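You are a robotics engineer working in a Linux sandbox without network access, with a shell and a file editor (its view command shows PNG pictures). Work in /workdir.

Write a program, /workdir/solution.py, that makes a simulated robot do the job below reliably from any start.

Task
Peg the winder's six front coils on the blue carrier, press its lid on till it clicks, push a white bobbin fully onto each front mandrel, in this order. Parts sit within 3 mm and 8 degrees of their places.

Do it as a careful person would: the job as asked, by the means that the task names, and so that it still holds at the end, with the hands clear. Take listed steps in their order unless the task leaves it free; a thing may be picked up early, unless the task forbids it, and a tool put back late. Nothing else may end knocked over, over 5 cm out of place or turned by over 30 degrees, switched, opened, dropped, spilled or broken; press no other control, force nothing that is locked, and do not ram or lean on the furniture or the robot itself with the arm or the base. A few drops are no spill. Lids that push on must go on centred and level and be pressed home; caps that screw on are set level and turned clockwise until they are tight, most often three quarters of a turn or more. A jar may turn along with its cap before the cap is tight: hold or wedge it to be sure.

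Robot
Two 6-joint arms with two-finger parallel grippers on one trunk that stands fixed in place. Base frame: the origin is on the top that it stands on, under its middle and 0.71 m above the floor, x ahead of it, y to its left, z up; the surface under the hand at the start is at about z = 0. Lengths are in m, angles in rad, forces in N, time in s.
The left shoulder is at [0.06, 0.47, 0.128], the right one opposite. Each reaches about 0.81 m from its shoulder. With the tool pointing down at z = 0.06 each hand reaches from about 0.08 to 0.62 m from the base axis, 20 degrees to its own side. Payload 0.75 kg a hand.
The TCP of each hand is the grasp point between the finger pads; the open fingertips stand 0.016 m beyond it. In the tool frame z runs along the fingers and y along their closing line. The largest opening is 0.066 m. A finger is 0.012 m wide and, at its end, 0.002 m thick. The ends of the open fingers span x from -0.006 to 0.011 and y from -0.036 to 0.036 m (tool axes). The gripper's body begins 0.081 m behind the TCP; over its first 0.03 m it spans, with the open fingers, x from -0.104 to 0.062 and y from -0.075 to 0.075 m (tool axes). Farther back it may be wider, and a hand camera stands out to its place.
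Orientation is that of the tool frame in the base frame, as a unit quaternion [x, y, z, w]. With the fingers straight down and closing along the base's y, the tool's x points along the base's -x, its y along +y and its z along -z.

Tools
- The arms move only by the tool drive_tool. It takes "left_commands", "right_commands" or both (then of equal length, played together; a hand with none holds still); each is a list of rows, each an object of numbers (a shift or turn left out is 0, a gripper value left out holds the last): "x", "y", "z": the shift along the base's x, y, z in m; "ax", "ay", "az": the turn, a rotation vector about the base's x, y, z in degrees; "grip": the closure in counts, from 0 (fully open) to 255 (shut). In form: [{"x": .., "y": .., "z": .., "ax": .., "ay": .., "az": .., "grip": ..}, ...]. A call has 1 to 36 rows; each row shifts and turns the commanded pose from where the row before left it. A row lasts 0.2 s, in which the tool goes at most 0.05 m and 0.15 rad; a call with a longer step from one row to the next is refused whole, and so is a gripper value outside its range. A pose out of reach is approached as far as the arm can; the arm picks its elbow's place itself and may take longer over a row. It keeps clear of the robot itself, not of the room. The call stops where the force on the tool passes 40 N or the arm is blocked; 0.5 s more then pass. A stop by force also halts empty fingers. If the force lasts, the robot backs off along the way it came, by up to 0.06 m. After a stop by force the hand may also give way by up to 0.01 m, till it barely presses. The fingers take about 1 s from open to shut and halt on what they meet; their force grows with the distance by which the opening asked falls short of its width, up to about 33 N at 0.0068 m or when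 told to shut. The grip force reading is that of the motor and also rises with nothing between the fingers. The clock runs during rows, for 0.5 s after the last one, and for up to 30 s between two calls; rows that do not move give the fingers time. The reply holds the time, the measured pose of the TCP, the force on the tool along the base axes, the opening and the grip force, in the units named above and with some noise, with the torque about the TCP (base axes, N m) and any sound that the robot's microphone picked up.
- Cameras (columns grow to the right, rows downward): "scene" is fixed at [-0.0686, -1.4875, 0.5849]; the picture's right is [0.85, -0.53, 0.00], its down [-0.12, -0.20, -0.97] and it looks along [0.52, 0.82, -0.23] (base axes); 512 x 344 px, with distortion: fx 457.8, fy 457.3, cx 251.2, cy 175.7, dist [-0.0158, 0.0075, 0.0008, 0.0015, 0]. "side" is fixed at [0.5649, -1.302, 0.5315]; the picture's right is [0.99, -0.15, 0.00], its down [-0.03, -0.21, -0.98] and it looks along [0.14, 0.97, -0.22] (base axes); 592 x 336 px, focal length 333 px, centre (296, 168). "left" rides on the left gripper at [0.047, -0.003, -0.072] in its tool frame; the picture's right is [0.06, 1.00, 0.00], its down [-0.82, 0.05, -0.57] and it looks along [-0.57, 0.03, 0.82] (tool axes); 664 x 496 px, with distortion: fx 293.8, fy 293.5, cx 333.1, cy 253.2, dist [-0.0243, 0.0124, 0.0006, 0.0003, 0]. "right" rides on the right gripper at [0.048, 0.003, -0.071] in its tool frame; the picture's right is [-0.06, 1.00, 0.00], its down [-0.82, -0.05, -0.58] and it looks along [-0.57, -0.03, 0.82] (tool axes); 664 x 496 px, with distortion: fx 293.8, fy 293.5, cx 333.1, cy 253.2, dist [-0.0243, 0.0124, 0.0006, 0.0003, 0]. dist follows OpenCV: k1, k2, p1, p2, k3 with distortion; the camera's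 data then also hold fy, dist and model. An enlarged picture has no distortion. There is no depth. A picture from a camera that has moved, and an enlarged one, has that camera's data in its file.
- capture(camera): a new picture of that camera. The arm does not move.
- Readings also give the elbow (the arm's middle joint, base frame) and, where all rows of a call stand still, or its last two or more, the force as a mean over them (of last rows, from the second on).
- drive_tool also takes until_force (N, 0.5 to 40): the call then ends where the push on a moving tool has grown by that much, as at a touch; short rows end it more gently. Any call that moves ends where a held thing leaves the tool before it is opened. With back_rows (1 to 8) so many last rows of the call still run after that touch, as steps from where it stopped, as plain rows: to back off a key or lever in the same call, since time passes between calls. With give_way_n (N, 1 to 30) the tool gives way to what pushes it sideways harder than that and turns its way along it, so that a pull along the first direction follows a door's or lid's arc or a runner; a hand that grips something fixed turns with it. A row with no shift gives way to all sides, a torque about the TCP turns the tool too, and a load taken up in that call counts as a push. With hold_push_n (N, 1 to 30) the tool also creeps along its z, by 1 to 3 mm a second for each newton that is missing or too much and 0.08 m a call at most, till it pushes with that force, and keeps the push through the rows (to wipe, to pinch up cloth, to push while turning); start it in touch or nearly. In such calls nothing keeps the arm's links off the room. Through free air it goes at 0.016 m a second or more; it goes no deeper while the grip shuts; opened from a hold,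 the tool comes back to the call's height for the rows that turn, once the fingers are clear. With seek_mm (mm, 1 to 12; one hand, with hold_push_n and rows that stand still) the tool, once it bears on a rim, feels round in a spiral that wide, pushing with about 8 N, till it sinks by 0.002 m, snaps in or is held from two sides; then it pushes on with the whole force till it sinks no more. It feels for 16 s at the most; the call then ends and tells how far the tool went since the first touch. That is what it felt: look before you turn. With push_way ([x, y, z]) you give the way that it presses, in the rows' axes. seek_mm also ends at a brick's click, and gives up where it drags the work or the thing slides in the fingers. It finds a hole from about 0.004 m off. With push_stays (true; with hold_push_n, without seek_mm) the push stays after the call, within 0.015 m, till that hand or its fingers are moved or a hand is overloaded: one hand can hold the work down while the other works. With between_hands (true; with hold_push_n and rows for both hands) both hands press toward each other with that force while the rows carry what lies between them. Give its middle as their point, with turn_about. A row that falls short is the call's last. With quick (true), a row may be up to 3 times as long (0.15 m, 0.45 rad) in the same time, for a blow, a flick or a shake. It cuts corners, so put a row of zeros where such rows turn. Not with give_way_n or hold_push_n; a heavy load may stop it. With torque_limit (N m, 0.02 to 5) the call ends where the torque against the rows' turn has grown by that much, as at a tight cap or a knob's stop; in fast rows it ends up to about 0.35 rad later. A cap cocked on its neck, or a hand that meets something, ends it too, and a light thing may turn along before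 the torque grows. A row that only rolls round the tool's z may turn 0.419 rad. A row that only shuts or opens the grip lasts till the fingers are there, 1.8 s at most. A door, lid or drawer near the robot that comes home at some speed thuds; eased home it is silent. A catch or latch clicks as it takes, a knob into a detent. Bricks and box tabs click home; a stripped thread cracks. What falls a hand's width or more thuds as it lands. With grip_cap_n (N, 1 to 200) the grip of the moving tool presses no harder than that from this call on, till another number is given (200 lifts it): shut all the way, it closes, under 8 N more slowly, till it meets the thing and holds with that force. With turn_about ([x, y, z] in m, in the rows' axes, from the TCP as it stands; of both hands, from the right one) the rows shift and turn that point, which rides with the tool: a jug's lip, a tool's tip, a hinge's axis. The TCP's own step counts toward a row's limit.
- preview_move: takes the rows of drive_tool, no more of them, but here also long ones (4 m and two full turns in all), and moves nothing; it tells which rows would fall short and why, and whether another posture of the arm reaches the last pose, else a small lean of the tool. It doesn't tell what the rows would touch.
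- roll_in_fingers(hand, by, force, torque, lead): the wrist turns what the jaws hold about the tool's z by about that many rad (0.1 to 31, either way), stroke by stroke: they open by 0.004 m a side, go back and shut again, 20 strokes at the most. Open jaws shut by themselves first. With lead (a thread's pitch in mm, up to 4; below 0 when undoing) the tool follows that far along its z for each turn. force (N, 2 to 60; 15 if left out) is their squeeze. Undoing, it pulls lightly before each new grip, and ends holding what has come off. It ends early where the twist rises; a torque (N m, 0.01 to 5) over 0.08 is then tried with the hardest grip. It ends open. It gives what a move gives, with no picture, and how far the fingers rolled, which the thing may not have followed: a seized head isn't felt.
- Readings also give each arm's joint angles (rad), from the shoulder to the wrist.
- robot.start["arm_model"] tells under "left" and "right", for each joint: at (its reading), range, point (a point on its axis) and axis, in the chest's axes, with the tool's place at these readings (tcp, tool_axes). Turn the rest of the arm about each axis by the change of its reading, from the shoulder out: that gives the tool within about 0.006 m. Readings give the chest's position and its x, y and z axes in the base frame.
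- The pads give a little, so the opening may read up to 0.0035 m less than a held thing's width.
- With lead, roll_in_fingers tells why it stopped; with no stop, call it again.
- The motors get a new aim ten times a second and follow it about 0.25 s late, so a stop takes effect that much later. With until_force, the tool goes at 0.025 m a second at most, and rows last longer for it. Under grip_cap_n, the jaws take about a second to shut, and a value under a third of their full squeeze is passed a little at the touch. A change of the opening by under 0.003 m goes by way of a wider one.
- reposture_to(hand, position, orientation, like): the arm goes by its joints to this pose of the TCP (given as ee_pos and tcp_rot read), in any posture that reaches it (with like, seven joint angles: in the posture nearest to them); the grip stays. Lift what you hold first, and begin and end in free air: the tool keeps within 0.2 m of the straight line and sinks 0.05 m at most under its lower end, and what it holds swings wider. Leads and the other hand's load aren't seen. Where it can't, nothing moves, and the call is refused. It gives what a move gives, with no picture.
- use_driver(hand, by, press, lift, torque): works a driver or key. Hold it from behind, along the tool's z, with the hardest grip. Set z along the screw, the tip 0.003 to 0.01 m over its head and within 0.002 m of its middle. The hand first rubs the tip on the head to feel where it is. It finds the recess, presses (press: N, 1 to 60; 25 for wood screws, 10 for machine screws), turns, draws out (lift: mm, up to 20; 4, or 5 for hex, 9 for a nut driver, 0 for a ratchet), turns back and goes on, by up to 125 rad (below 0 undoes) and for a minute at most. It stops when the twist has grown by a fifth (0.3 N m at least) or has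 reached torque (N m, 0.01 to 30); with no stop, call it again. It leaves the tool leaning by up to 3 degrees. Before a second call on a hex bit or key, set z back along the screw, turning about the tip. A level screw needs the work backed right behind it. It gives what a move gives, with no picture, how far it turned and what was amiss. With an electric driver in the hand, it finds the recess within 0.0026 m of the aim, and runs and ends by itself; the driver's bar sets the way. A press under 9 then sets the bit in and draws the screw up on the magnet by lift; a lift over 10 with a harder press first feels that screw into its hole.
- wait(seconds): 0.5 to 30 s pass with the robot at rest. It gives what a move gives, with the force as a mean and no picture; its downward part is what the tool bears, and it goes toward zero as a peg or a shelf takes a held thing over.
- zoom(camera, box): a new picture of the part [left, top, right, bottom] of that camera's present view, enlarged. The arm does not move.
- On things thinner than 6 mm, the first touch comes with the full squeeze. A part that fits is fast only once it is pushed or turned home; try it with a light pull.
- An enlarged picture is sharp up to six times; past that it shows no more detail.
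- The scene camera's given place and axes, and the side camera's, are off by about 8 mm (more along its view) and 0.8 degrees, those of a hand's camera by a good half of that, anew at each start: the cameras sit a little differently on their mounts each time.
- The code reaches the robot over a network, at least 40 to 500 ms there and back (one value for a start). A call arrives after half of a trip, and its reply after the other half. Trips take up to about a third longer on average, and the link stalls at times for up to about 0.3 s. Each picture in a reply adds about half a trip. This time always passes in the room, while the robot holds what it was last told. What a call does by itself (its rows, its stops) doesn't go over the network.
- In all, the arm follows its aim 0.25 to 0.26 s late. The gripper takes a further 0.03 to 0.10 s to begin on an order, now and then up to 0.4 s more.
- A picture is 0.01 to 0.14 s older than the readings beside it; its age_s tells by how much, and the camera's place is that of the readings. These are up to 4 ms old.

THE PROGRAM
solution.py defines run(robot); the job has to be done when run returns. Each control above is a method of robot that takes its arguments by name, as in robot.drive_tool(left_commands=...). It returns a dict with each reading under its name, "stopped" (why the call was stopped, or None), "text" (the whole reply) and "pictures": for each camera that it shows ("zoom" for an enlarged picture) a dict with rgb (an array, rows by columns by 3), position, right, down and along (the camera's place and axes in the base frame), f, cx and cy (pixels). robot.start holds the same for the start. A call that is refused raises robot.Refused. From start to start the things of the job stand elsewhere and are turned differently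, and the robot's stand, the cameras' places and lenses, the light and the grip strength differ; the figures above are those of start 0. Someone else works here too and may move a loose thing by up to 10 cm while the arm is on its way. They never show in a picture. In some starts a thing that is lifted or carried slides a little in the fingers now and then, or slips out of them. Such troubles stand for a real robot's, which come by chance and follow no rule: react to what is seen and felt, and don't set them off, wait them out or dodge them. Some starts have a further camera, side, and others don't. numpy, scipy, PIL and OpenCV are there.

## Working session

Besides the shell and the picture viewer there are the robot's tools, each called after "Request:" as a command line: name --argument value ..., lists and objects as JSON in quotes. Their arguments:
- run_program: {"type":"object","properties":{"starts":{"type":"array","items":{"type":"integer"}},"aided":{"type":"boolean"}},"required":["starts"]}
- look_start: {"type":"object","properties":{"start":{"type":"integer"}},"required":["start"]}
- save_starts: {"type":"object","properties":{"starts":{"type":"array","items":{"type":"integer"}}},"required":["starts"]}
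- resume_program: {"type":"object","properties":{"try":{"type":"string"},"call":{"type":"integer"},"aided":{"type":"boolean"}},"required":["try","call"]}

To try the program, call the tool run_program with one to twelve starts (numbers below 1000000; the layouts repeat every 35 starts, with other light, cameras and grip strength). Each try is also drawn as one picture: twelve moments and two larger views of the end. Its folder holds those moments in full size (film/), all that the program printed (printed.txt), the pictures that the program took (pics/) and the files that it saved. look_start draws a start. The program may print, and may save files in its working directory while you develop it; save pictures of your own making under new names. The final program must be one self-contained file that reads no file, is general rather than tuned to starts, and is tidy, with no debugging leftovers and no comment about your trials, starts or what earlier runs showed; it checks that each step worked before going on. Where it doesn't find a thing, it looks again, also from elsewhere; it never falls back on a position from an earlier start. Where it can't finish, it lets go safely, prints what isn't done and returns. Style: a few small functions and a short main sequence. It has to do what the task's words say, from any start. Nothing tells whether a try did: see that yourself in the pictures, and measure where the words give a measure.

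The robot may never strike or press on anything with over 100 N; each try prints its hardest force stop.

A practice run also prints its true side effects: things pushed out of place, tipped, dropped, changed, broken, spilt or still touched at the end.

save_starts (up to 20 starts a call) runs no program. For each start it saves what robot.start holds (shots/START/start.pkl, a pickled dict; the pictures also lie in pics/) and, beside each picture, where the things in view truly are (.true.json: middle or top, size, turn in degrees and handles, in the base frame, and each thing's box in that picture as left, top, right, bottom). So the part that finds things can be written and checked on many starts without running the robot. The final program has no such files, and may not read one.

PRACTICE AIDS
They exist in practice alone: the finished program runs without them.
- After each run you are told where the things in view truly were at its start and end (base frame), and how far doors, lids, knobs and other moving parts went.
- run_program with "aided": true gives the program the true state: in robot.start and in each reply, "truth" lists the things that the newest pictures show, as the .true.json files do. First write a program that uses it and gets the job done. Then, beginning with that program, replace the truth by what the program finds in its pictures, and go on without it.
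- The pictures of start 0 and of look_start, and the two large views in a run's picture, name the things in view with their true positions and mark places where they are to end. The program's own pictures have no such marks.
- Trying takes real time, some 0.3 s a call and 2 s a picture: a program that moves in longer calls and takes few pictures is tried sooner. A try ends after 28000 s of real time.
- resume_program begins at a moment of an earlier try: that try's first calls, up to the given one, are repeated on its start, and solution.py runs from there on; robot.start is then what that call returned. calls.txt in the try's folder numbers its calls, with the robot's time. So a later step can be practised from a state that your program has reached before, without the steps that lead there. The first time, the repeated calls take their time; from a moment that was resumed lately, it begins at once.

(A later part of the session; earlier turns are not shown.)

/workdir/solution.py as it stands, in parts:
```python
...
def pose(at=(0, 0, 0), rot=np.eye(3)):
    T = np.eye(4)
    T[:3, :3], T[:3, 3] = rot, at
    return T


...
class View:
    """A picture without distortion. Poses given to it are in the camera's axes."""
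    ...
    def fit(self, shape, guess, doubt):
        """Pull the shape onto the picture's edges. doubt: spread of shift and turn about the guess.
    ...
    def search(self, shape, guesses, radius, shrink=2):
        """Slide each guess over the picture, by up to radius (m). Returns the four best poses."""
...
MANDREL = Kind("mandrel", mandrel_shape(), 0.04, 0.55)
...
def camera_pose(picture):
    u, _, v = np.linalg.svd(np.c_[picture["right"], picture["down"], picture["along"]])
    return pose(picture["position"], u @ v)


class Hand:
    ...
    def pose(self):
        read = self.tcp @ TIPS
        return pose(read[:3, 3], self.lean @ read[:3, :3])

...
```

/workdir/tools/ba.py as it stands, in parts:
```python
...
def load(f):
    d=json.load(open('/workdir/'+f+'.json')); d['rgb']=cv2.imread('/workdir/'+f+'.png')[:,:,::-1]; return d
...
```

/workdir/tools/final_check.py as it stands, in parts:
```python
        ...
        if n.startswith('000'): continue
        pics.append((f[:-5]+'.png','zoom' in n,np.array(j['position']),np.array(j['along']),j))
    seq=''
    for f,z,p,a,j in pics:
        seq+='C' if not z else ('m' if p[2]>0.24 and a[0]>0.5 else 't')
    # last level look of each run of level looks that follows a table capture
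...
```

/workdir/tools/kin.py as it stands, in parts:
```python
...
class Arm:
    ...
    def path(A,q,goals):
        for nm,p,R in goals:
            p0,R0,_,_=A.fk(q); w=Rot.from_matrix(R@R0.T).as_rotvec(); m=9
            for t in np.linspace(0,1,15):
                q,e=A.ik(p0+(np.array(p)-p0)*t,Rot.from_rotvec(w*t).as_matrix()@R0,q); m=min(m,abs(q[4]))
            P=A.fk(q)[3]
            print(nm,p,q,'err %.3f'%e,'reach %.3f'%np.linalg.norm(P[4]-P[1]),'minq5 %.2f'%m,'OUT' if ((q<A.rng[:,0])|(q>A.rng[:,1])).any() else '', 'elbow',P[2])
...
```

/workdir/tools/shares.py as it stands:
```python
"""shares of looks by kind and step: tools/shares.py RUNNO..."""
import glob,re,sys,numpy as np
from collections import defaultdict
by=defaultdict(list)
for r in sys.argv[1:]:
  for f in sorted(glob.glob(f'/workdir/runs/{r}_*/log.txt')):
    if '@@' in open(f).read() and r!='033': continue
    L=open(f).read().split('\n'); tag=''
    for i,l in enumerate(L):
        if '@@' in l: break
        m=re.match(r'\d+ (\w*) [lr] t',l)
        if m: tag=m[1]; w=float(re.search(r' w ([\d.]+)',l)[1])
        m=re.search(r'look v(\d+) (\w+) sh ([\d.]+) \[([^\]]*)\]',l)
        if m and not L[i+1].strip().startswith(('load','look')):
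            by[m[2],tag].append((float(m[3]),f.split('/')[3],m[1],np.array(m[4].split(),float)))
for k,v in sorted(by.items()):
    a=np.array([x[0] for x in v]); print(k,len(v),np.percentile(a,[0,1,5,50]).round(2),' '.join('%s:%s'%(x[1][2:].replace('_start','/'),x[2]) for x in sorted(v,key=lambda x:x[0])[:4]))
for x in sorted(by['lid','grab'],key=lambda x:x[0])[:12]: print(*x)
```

```bash
cd /workdir && sed -i "s/('m' if p\[2\]>0.24 and a\[0\]>0.5 else 't')/('m' if a[2]>0.3 else 't')/" tools/final_check.py && python tools/final_check.py 046
```

```text
046_start140 mmmmmmmmmmCtttCttmmmCttttmmmCttttmmmCttttmmmCttttmmmCttttmmmCttttCtCtttttttCttttttCtttmmmmCtttCtttmmmCtttmmmCttttmmmCtCtttmmmCtCtttmmm
   y of last six [53, -44, -124, -222, -323, -423]
046_start141 mmmmmmmmCtttCttmmmCttttmmmCttttmmmCttttmmmCttttmmmCttttmmmCttttCtCtttttttCtttCtttmmmCtttCtttmmmCttttCtttmmmCttttCtttmmmCtttmmmCttCtttmmm
   y of last six [117, 14, -78, -178, -278, -379]
046_start142 mmmmmmmmmmCtttCttmmmCttttmmmCttttmmmCttttmmmCttttmmmCttttmmmCttttCtCtttttttCttttCtttmmmCttttCtttmmmCtttmmmCtttmmmCtttttmmmCtttmmm
   y of last six [132, 31, -69, -169, -268, -368]
046_start143 mmmmmmmmCtttCttmmmCttttmmmCttttmmmCttttmmmCttttmmmCttttmmmCttttCtCttttttttCttttCtttmmmCttttCtttmmmCtttmmmCttttmmmmCttttmmmCtttttmmm
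   y of last six [122, 25, -82, -177, -276, -377]
046_start144 mmmmmmmmCtttCttmmmCttttmmmCttttmmmCttttmmmCttttmmmCttttmmmCttttCtCtttttttCttttCtttmmmCttttttCtttCtttCtttmmmCtttmmmCttttCtttmmmCttCtttmmmCtttCtttmmm
   y of last six [115, 13, -72, -176, -273, -373]
046_start145 mmmmmmmmCtttCttmmmCttttmmmCttttmmmCttttmmmCttttmmmCttttmmmCttttCtCttttttttCttttCtttmmmCtttCtttmmmCtttmmmCttttmmmCttttmmmCttttmmm
   y of last six [114, 13, -61, -161, -263, -360]
046_start146 mmmmmmmmCtttCttmmmCttttmmmCttttmmmCttttmmmCttttmmmCttttmmmCttttCtCtttCtCtCCCtCttttttttCtttttCtttmmmCtttCtttmmmmCtttmmmCtttmmmCtttmmmCttttCtttmmmmmm
   y of last six [122, 21, -66, -166, -267, -368]
046_start147 mmmmmmmmCtttCttmmmCttttmmmCttttmmmCttttmmmCttttmmmCttttmmmCttttCtCtttttttCtttCtttmmmCttttCtttmmmCtttmmmCtttmmmCttttmmmCttttmmm
   y of last six [121, 21, -78, -176, -276, -377]
046_start148 mmmmmmmmCtttCttmmmCttttmmmCttttmmmCttttmmmCttttmmmCttttmmmCttttCtCttCtCCCCtCttttttttCtttttCtttmmmCttttCtttmmmCtttmmmCttttmmmCttttmmmCtttttmmm
   y of last six [106, 5, -75, -176, -276, -375]
046_start149 mmmmmmmmmmCtttCttCtCtCttmmmCttttmmmCttttmmmCttttmmmCttttmmmCttttmmmCttttCtCttttttttCtttttCtttmmmCttttCtttmmmCtttmmmCtCtttmmmCttttmmmCtttttmmm
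   y of last six [134, 34, -58, -158, -258, -360]
046_start150 mmmmmmmmCtttCttmmmCttttmmmCttttmmmCttttmmmCttttmmmCttttmmmCttttCtCtttttttCtttttCtttmmmCtttCtttmmmCtttmmmCtttmmmCtttmmmCttttmmm
   y of last six [110, 10, -76, -176, -275, -375]
046_start151 mmmmmmmmCtttCttmmmCttttmmmCttttmmmCttttmmmCttttmmmCttttmmmCttttCtCttttttttCttttCtttmmmCtttttCtttmmmCtttmmmCtttmmmCtttmmmCtttmmm
   y of last six [133, 34, -80, -182, -279, -376]
```

View /tmp/m.png

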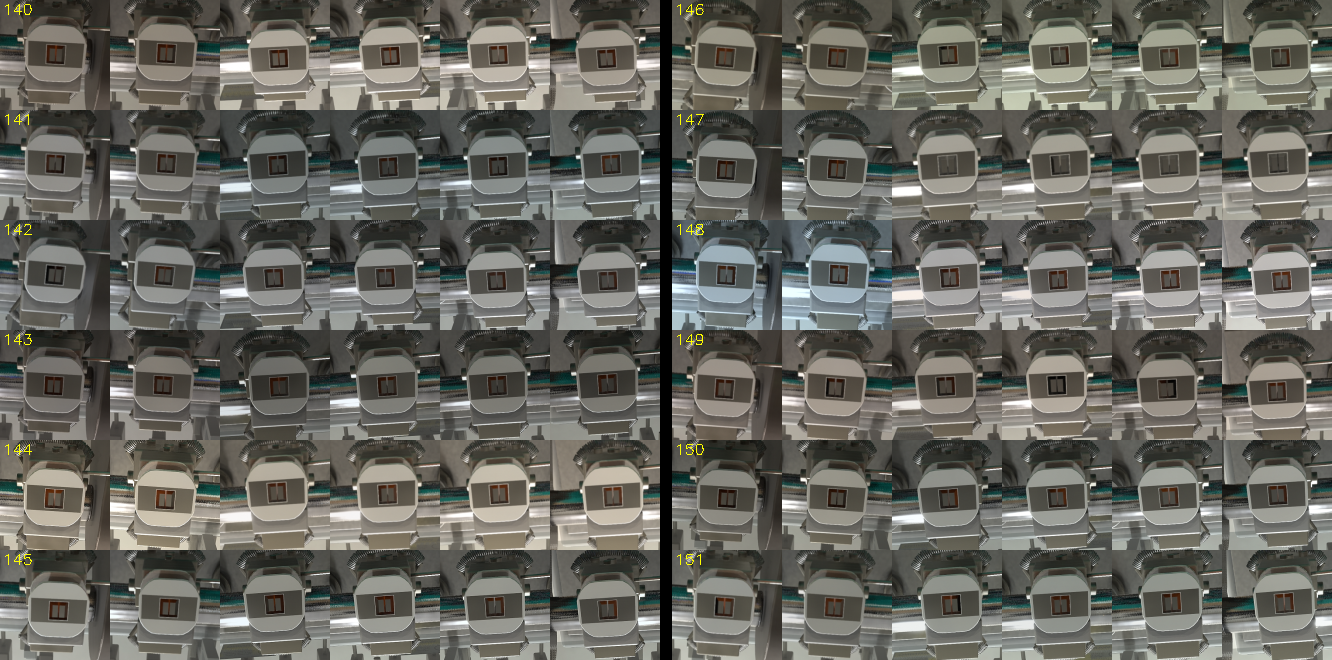

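```bash
cd /workdir && cat > tools/seq.py <<'E'
"""dev only: sheet of a built run's pictures by their index: tools/seq.py out cols RUN:from:to ..."""
import glob,json,sys,os,numpy as np,cv2
tiles=[]
for spec in sys.argv[3:]:
    run,a,b=spec.split(':'); fs=[f for f in sorted(glob.glob(f'/workdir/runs/{run}/pics/*.png')) if not os.path.basename(f).startswith('000')]
    for i in range(int(a),int(b)+1):
        im=cv2.resize(cv2.imread(fs[i]),(200,150),interpolation=cv2.INTER_AREA); p=json.load(open(fs[i][:-4]+'.json'))['position']
        cv2.putText(im,f"{run[9:]}/{i} {int(p[0]*1e3)},{int(p[1]*1e3)},{int(p[2]*1e3)}",(2,12),0,0.4,(0,255,255),1); tiles.append(im)
c=int(sys.argv[2]); tiles+=[tiles[0]*0]*(-len(tiles)%c)
cv2.imwrite(sys.argv[1],np.vstack([np.hstack(tiles[i:i+c]) for i in range(0,len(tiles),c)]))
E
python tools/seq.py /tmp/m.png 7 046_start146:63:83 046_start148:63:76 046_start149:14:20
```

```text
(no output)
```

View /tmp/m.png

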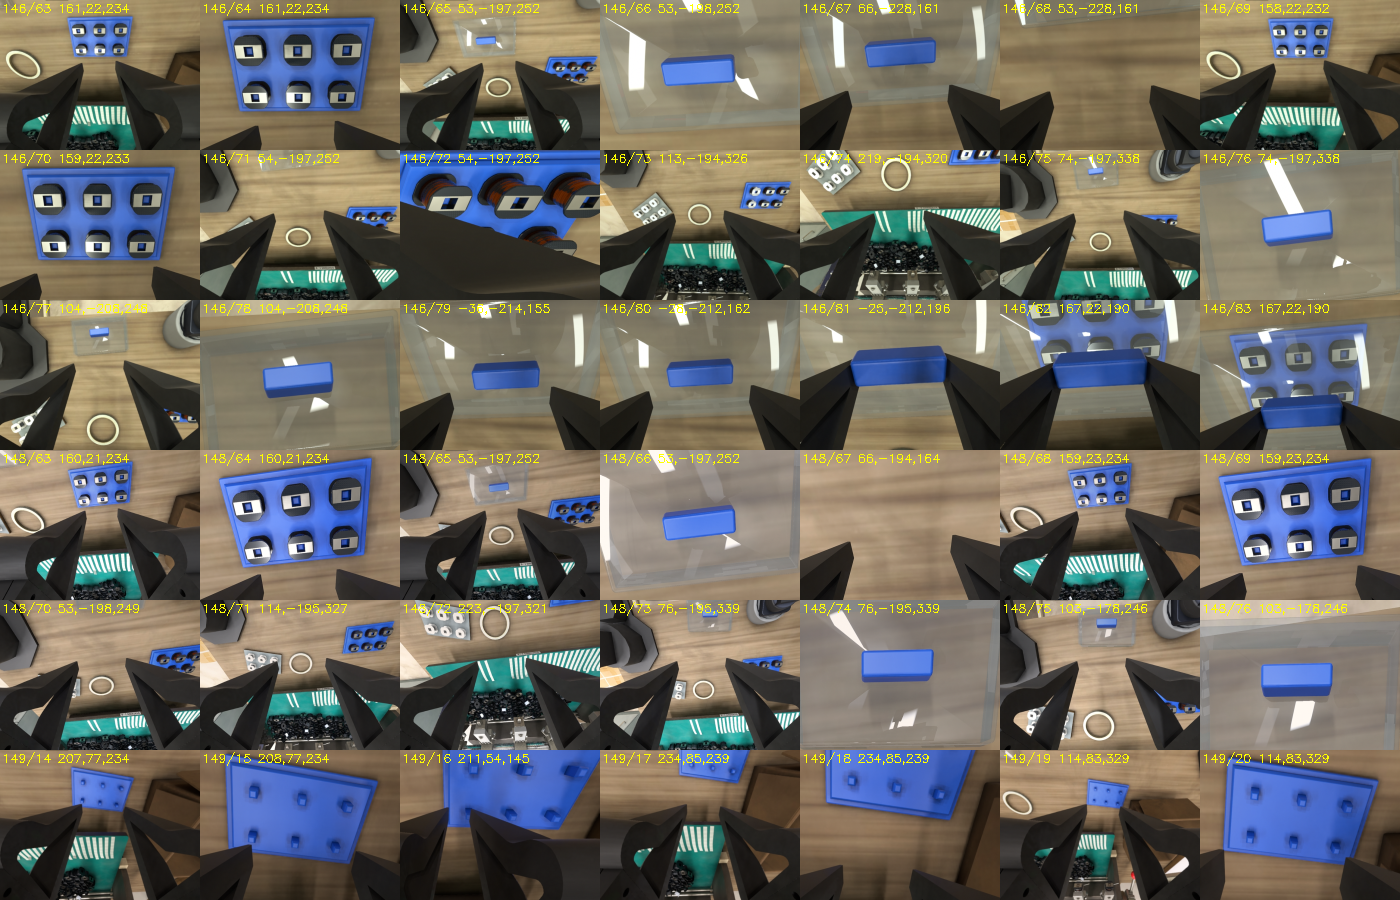

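```bash
cd /workdir && python tools/seq.py /tmp/m.png 7 046_start144:64:64 046_start144:86:105 046_start141:104:110 046_start146:140:146
```

```text
(no output)
```

View /tmp/m.png

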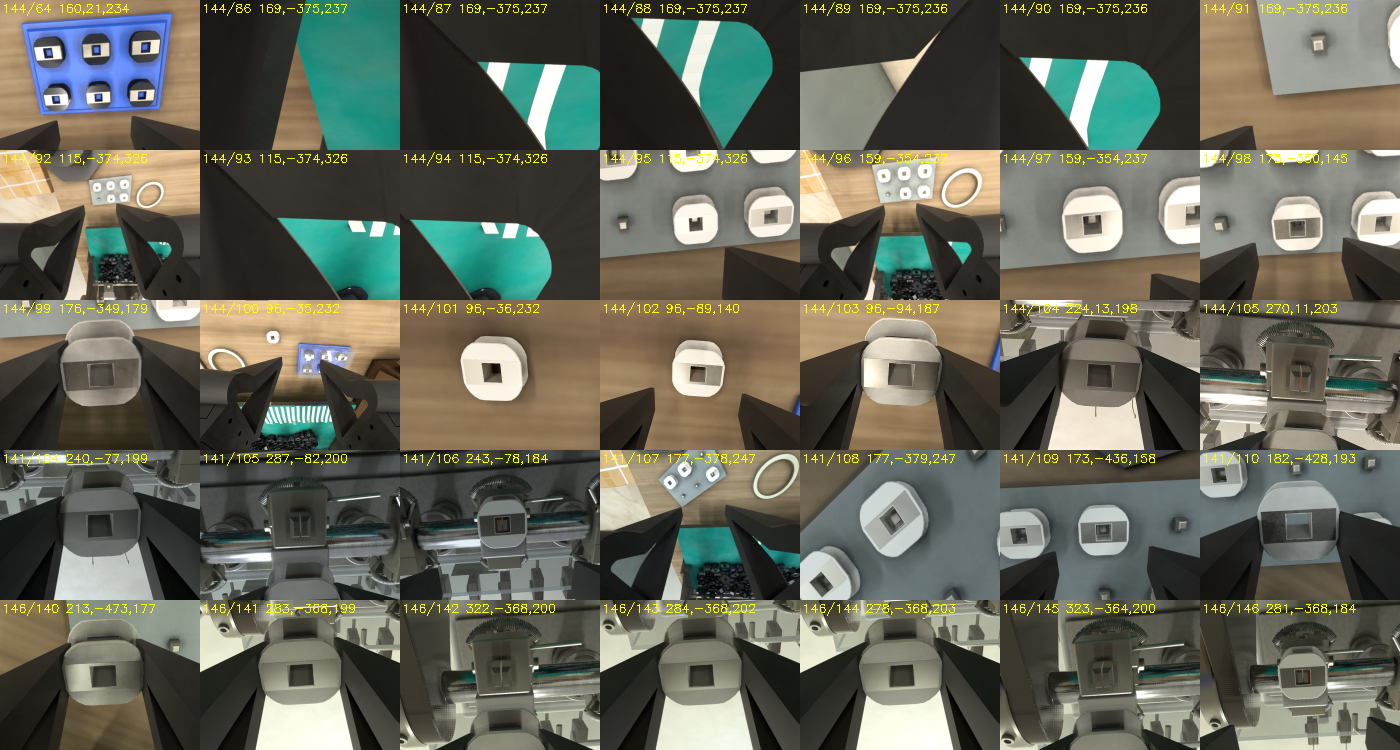

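```bash
cd /workdir && tail -48 runs/046_start146/calls.txt | tr '\n' ';' | sed 's/ s drive_tool//g'; echo; ls runs/046_start146/pics/*.png | tail -8 | xargs -n1 basename | tr '\n' ' '; python tools/shares.py 043 044 045 2>&1 | tail -12
```

```text
556 717.5 s zoom;557 717.9 s zoom;558 718.4 s zoom;559 720.0;560 720.1 s capture;561 720.4 s zoom;562 721.0 s preview_move;563 721.1 s preview_move;564 722.9;565 723.7;566 723.8 s zoom;567 726.0;568 728.0;569 729.0;570 730.2;571 731.6;572 731.6 s zoom;573 735.8;574 735.9 s zoom;575 738.6;576 738.7 s zoom;577 739.7;578 741.5;579 741.6 s zoom;580 744.7;581 744.8 s zoom;582 748.1;583 748.2 s zoom;584 750.4;585 752.3;586 753.7;587 754.7;588 756.2;589 757.2;590 758.2;591 759.2;592 760.2;593 761.2;594 762.1;595 763.1;596 764.1;597 765.1;598 766.7;599 768.5;600 770.3;601 771.5;602 771.5 s zoom;603 775.5;
616_zoom.png 623_zoom.png 625_zoom.png 627_zoom.png 630_zoom.png 632_zoom.png 634_zoom.png 654_zoom.png 0.0 045_start116 058 [-22.1 -16.6   7.4  -0.1   0.3   4.6]
0.09 045_start134 059 [16.7  4.6 22.7 -0.1 -0.1  4. ]
0.22 045_start136 008 [-13.1  23.4   6.8  -1.8  -4.1  -7.9]
0.23 044_start93 008 [17.1  0.8 16.   0.9 -2.7 -4.7]
0.29 043_start78 056 [ -8.  -22.5   0.9   2.7  -3.   -2.8]
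0.39 043_start75 056 [ 5.  12.4  4.7 -0.7 -0.7 -1.5]
0.9 044_start92 008 [ 7.5  2.6 -1.6  1.4 -0.1 -1. ]
0.91 044_start90 008 [ 5.8  0.8 -0.5  0.8 -0.4 -0.1]
0.93 043_start82 056 [ 5.1  2.1 -1.1 -0.8 -0.2  0.3]
0.93 044_start86 056 [ 7.6  2.8  0.3  0.9  0.3 -0.9]
0.93 044_start90 056 [ 6.4 -1.5  0.5 -1.1 -0.1 -0.6]
0.93 045_start135 008 [ 5.2  2.7  0.3  0.9  0.2 -0.4]
```

```bash
cd /workdir && python - <<'E'
import glob,re,numpy as np
rows=[]
for f in sorted(glob.glob('runs/03[2-9]_*/log.txt')+glob.glob('runs/04[3-5]_*/log.txt')):
    L=open(f).read()
    s=[(float(m[2]),m[1],m[3]) for m in re.finditer(r'look v(\d+) mandrel sh ([\d.]+) \[([^\]]*)\]',L)]
    if s: rows.append((min(s),np.median([x[0] for x in s]),f.split('/')[1],len(s)))
rows.sort()
print(len(rows),'runs; percentiles of per-run min',np.percentile([r[0][0] for r in rows],[0,2,5,10,25,50]))
for r in rows[:12]: print(r[2],'min',r[0],'median %.2f'%r[1],'n',r[3])
E
python - <<'E'
import cv2,numpy as np
ims=[cv2.imread(f'/workdir/runs/046_start146/pics/{n}_zoom.png') for n in (627,634)]
cv2.imwrite('/tmp/m.png',np.hstack([cv2.resize(i,None,fx=.9,fy=.9) for i in ims]))
E
```

```text
92 runs; percentiles of per-run min [0.56   0.57   0.6055 0.62   0.66   0.7   ]
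037_start40 min (0.56, '189', '-2.9  0.8  2.5 -0.4  0.4  0.1') median 0.68 n 6
037_start64 min (0.57, '139', ' 4.8  5.5 14.4  1.7 -2.2  3.1') median 0.74 n 6
039_start65 min (0.57, '140', '-1.8 -2.2  1.5  0.3 -1.1  0.3') median 0.72 n 6
032_start206 min (0.58, '134', '-2.8 -1.7 -6.1 -0.2 -2.3 -0. ') median 0.75 n 7
037_start45 min (0.6, '145', ' 0.9  1.  -4.2  0.5  1.5  0.3') median 0.71 n 6
039_start68 min (0.61, '106', '-1.2  2.7  2.3 -0.6 -0.6 -0.1') median 0.72 n 6
039_start66 min (0.61, '153', '-2.6 -2.4 -2.3 -0.6 -2.5 -0.2') median 0.71 n 6
033_start219 min (0.61, '173', ' 1.7 -0.9 -7.6 -0.  -2.1  0.3') median 0.71 n 6
045_start114 min (0.62, '102', '-2.8 -1.8  5.8  0.1 -0.3  0.3') median 0.71 n 6
038_start52 min (0.62, '108', '-1.4 -0.7  1.5 -0.6 -0.5 -0.3') median 0.70 n 6
038_start49 min (0.62, '114', '-1.4  1.2  2.1 -0.2 -1.  -0.1') median 0.69 n 6
032_start202 min (0.62, '120', '-1.7 -3.2  3.4  1.1  0.1  0.2') median 0.76 n 6
```

View /tmp/m.png

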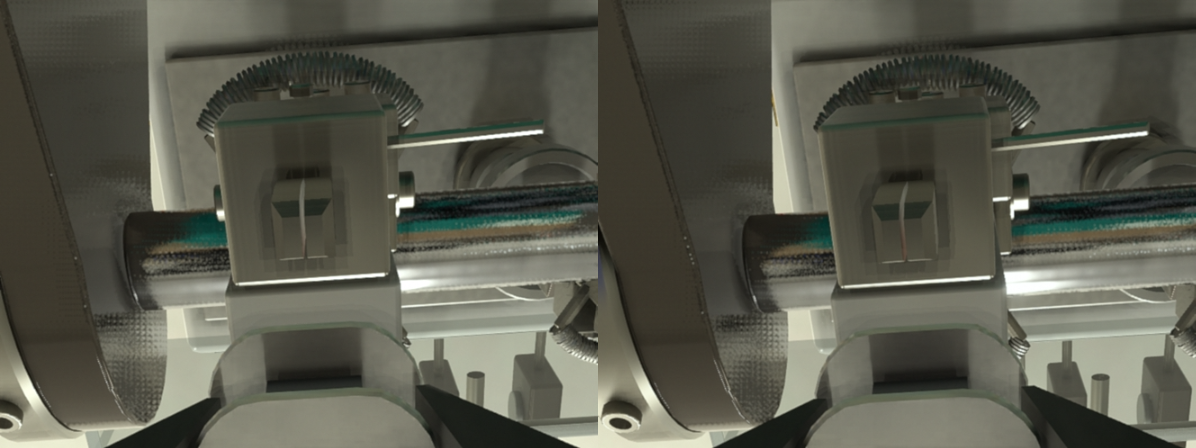

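```bash
cd /workdir && python - <<'E'
import json,cv2,numpy as np
import solution as s
for n in (627,634):
    p=json.load(open(f'runs/046_start146/pics/{n}_zoom.json')); p['rgb']=cv2.imread(f'runs/046_start146/pics/{n}_zoom.png')[:,:,::-1]
    v=s.View(p); cam=s.camera_pose(p); out=[]
    for d in (0.085,0.09,0.095,0.1,0.105,0.11):
        ray=np.r_[(v.size/2+(0,20)-v.centre)/v.f,1]*d
        G=s.pose(ray,cam[:3,:3].T@s.AHEAD)
        T=G; guesses=[s.pose(T[:3,3]*(1+0.04*k),T[:3,:3]) for k in (-1,0,1)]
        doubt=np.r_[[0.01]*3,[3*s.DEG]*2,5*s.DEG]
        fits=[v.fit(s.MANDREL.shape,T,doubt) for T in v.search(s.MANDREL.shape,guesses,0.008,shrink=3)]
        T,sh=max(fits,key=lambda f:f[1]); out.append((d,round(sh,2),((cam@T)[:3,3]*1e3).round(1).tolist()))
    print(n); [print('  ',o) for o in out]
E
```

```text
627
   (0.085, np.float64(0.43), [415.7, -369.9, 220.2])
   (0.09, np.float64(0.45), [421.7, -370.6, 221.3])
   (0.095, np.float64(0.58), [424.7, -370.7, 221.8])
   (0.1, np.float64(0.58), [424.7, -370.7, 221.8])
   (0.105, np.float64(0.75), [431.4, -371.1, 224.9])
   (0.11, np.float64(0.75), [431.4, -371.1, 224.9])
634
   (0.085, np.float64(0.57), [414.3, -368.7, 220.3])
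   (0.09, np.float64(0.58), [412.2, -368.7, 219.9])
   (0.095, np.float64(0.71), [424.9, -370.2, 222.2])
   (0.1, np.float64(0.72), [427.5, -370.7, 224.5])
   (0.105, np.float64(0.72), [427.5, -370.7, 224.5])
   (0.11, np.float64(0.73), [431.6, -370.9, 225.2])
```

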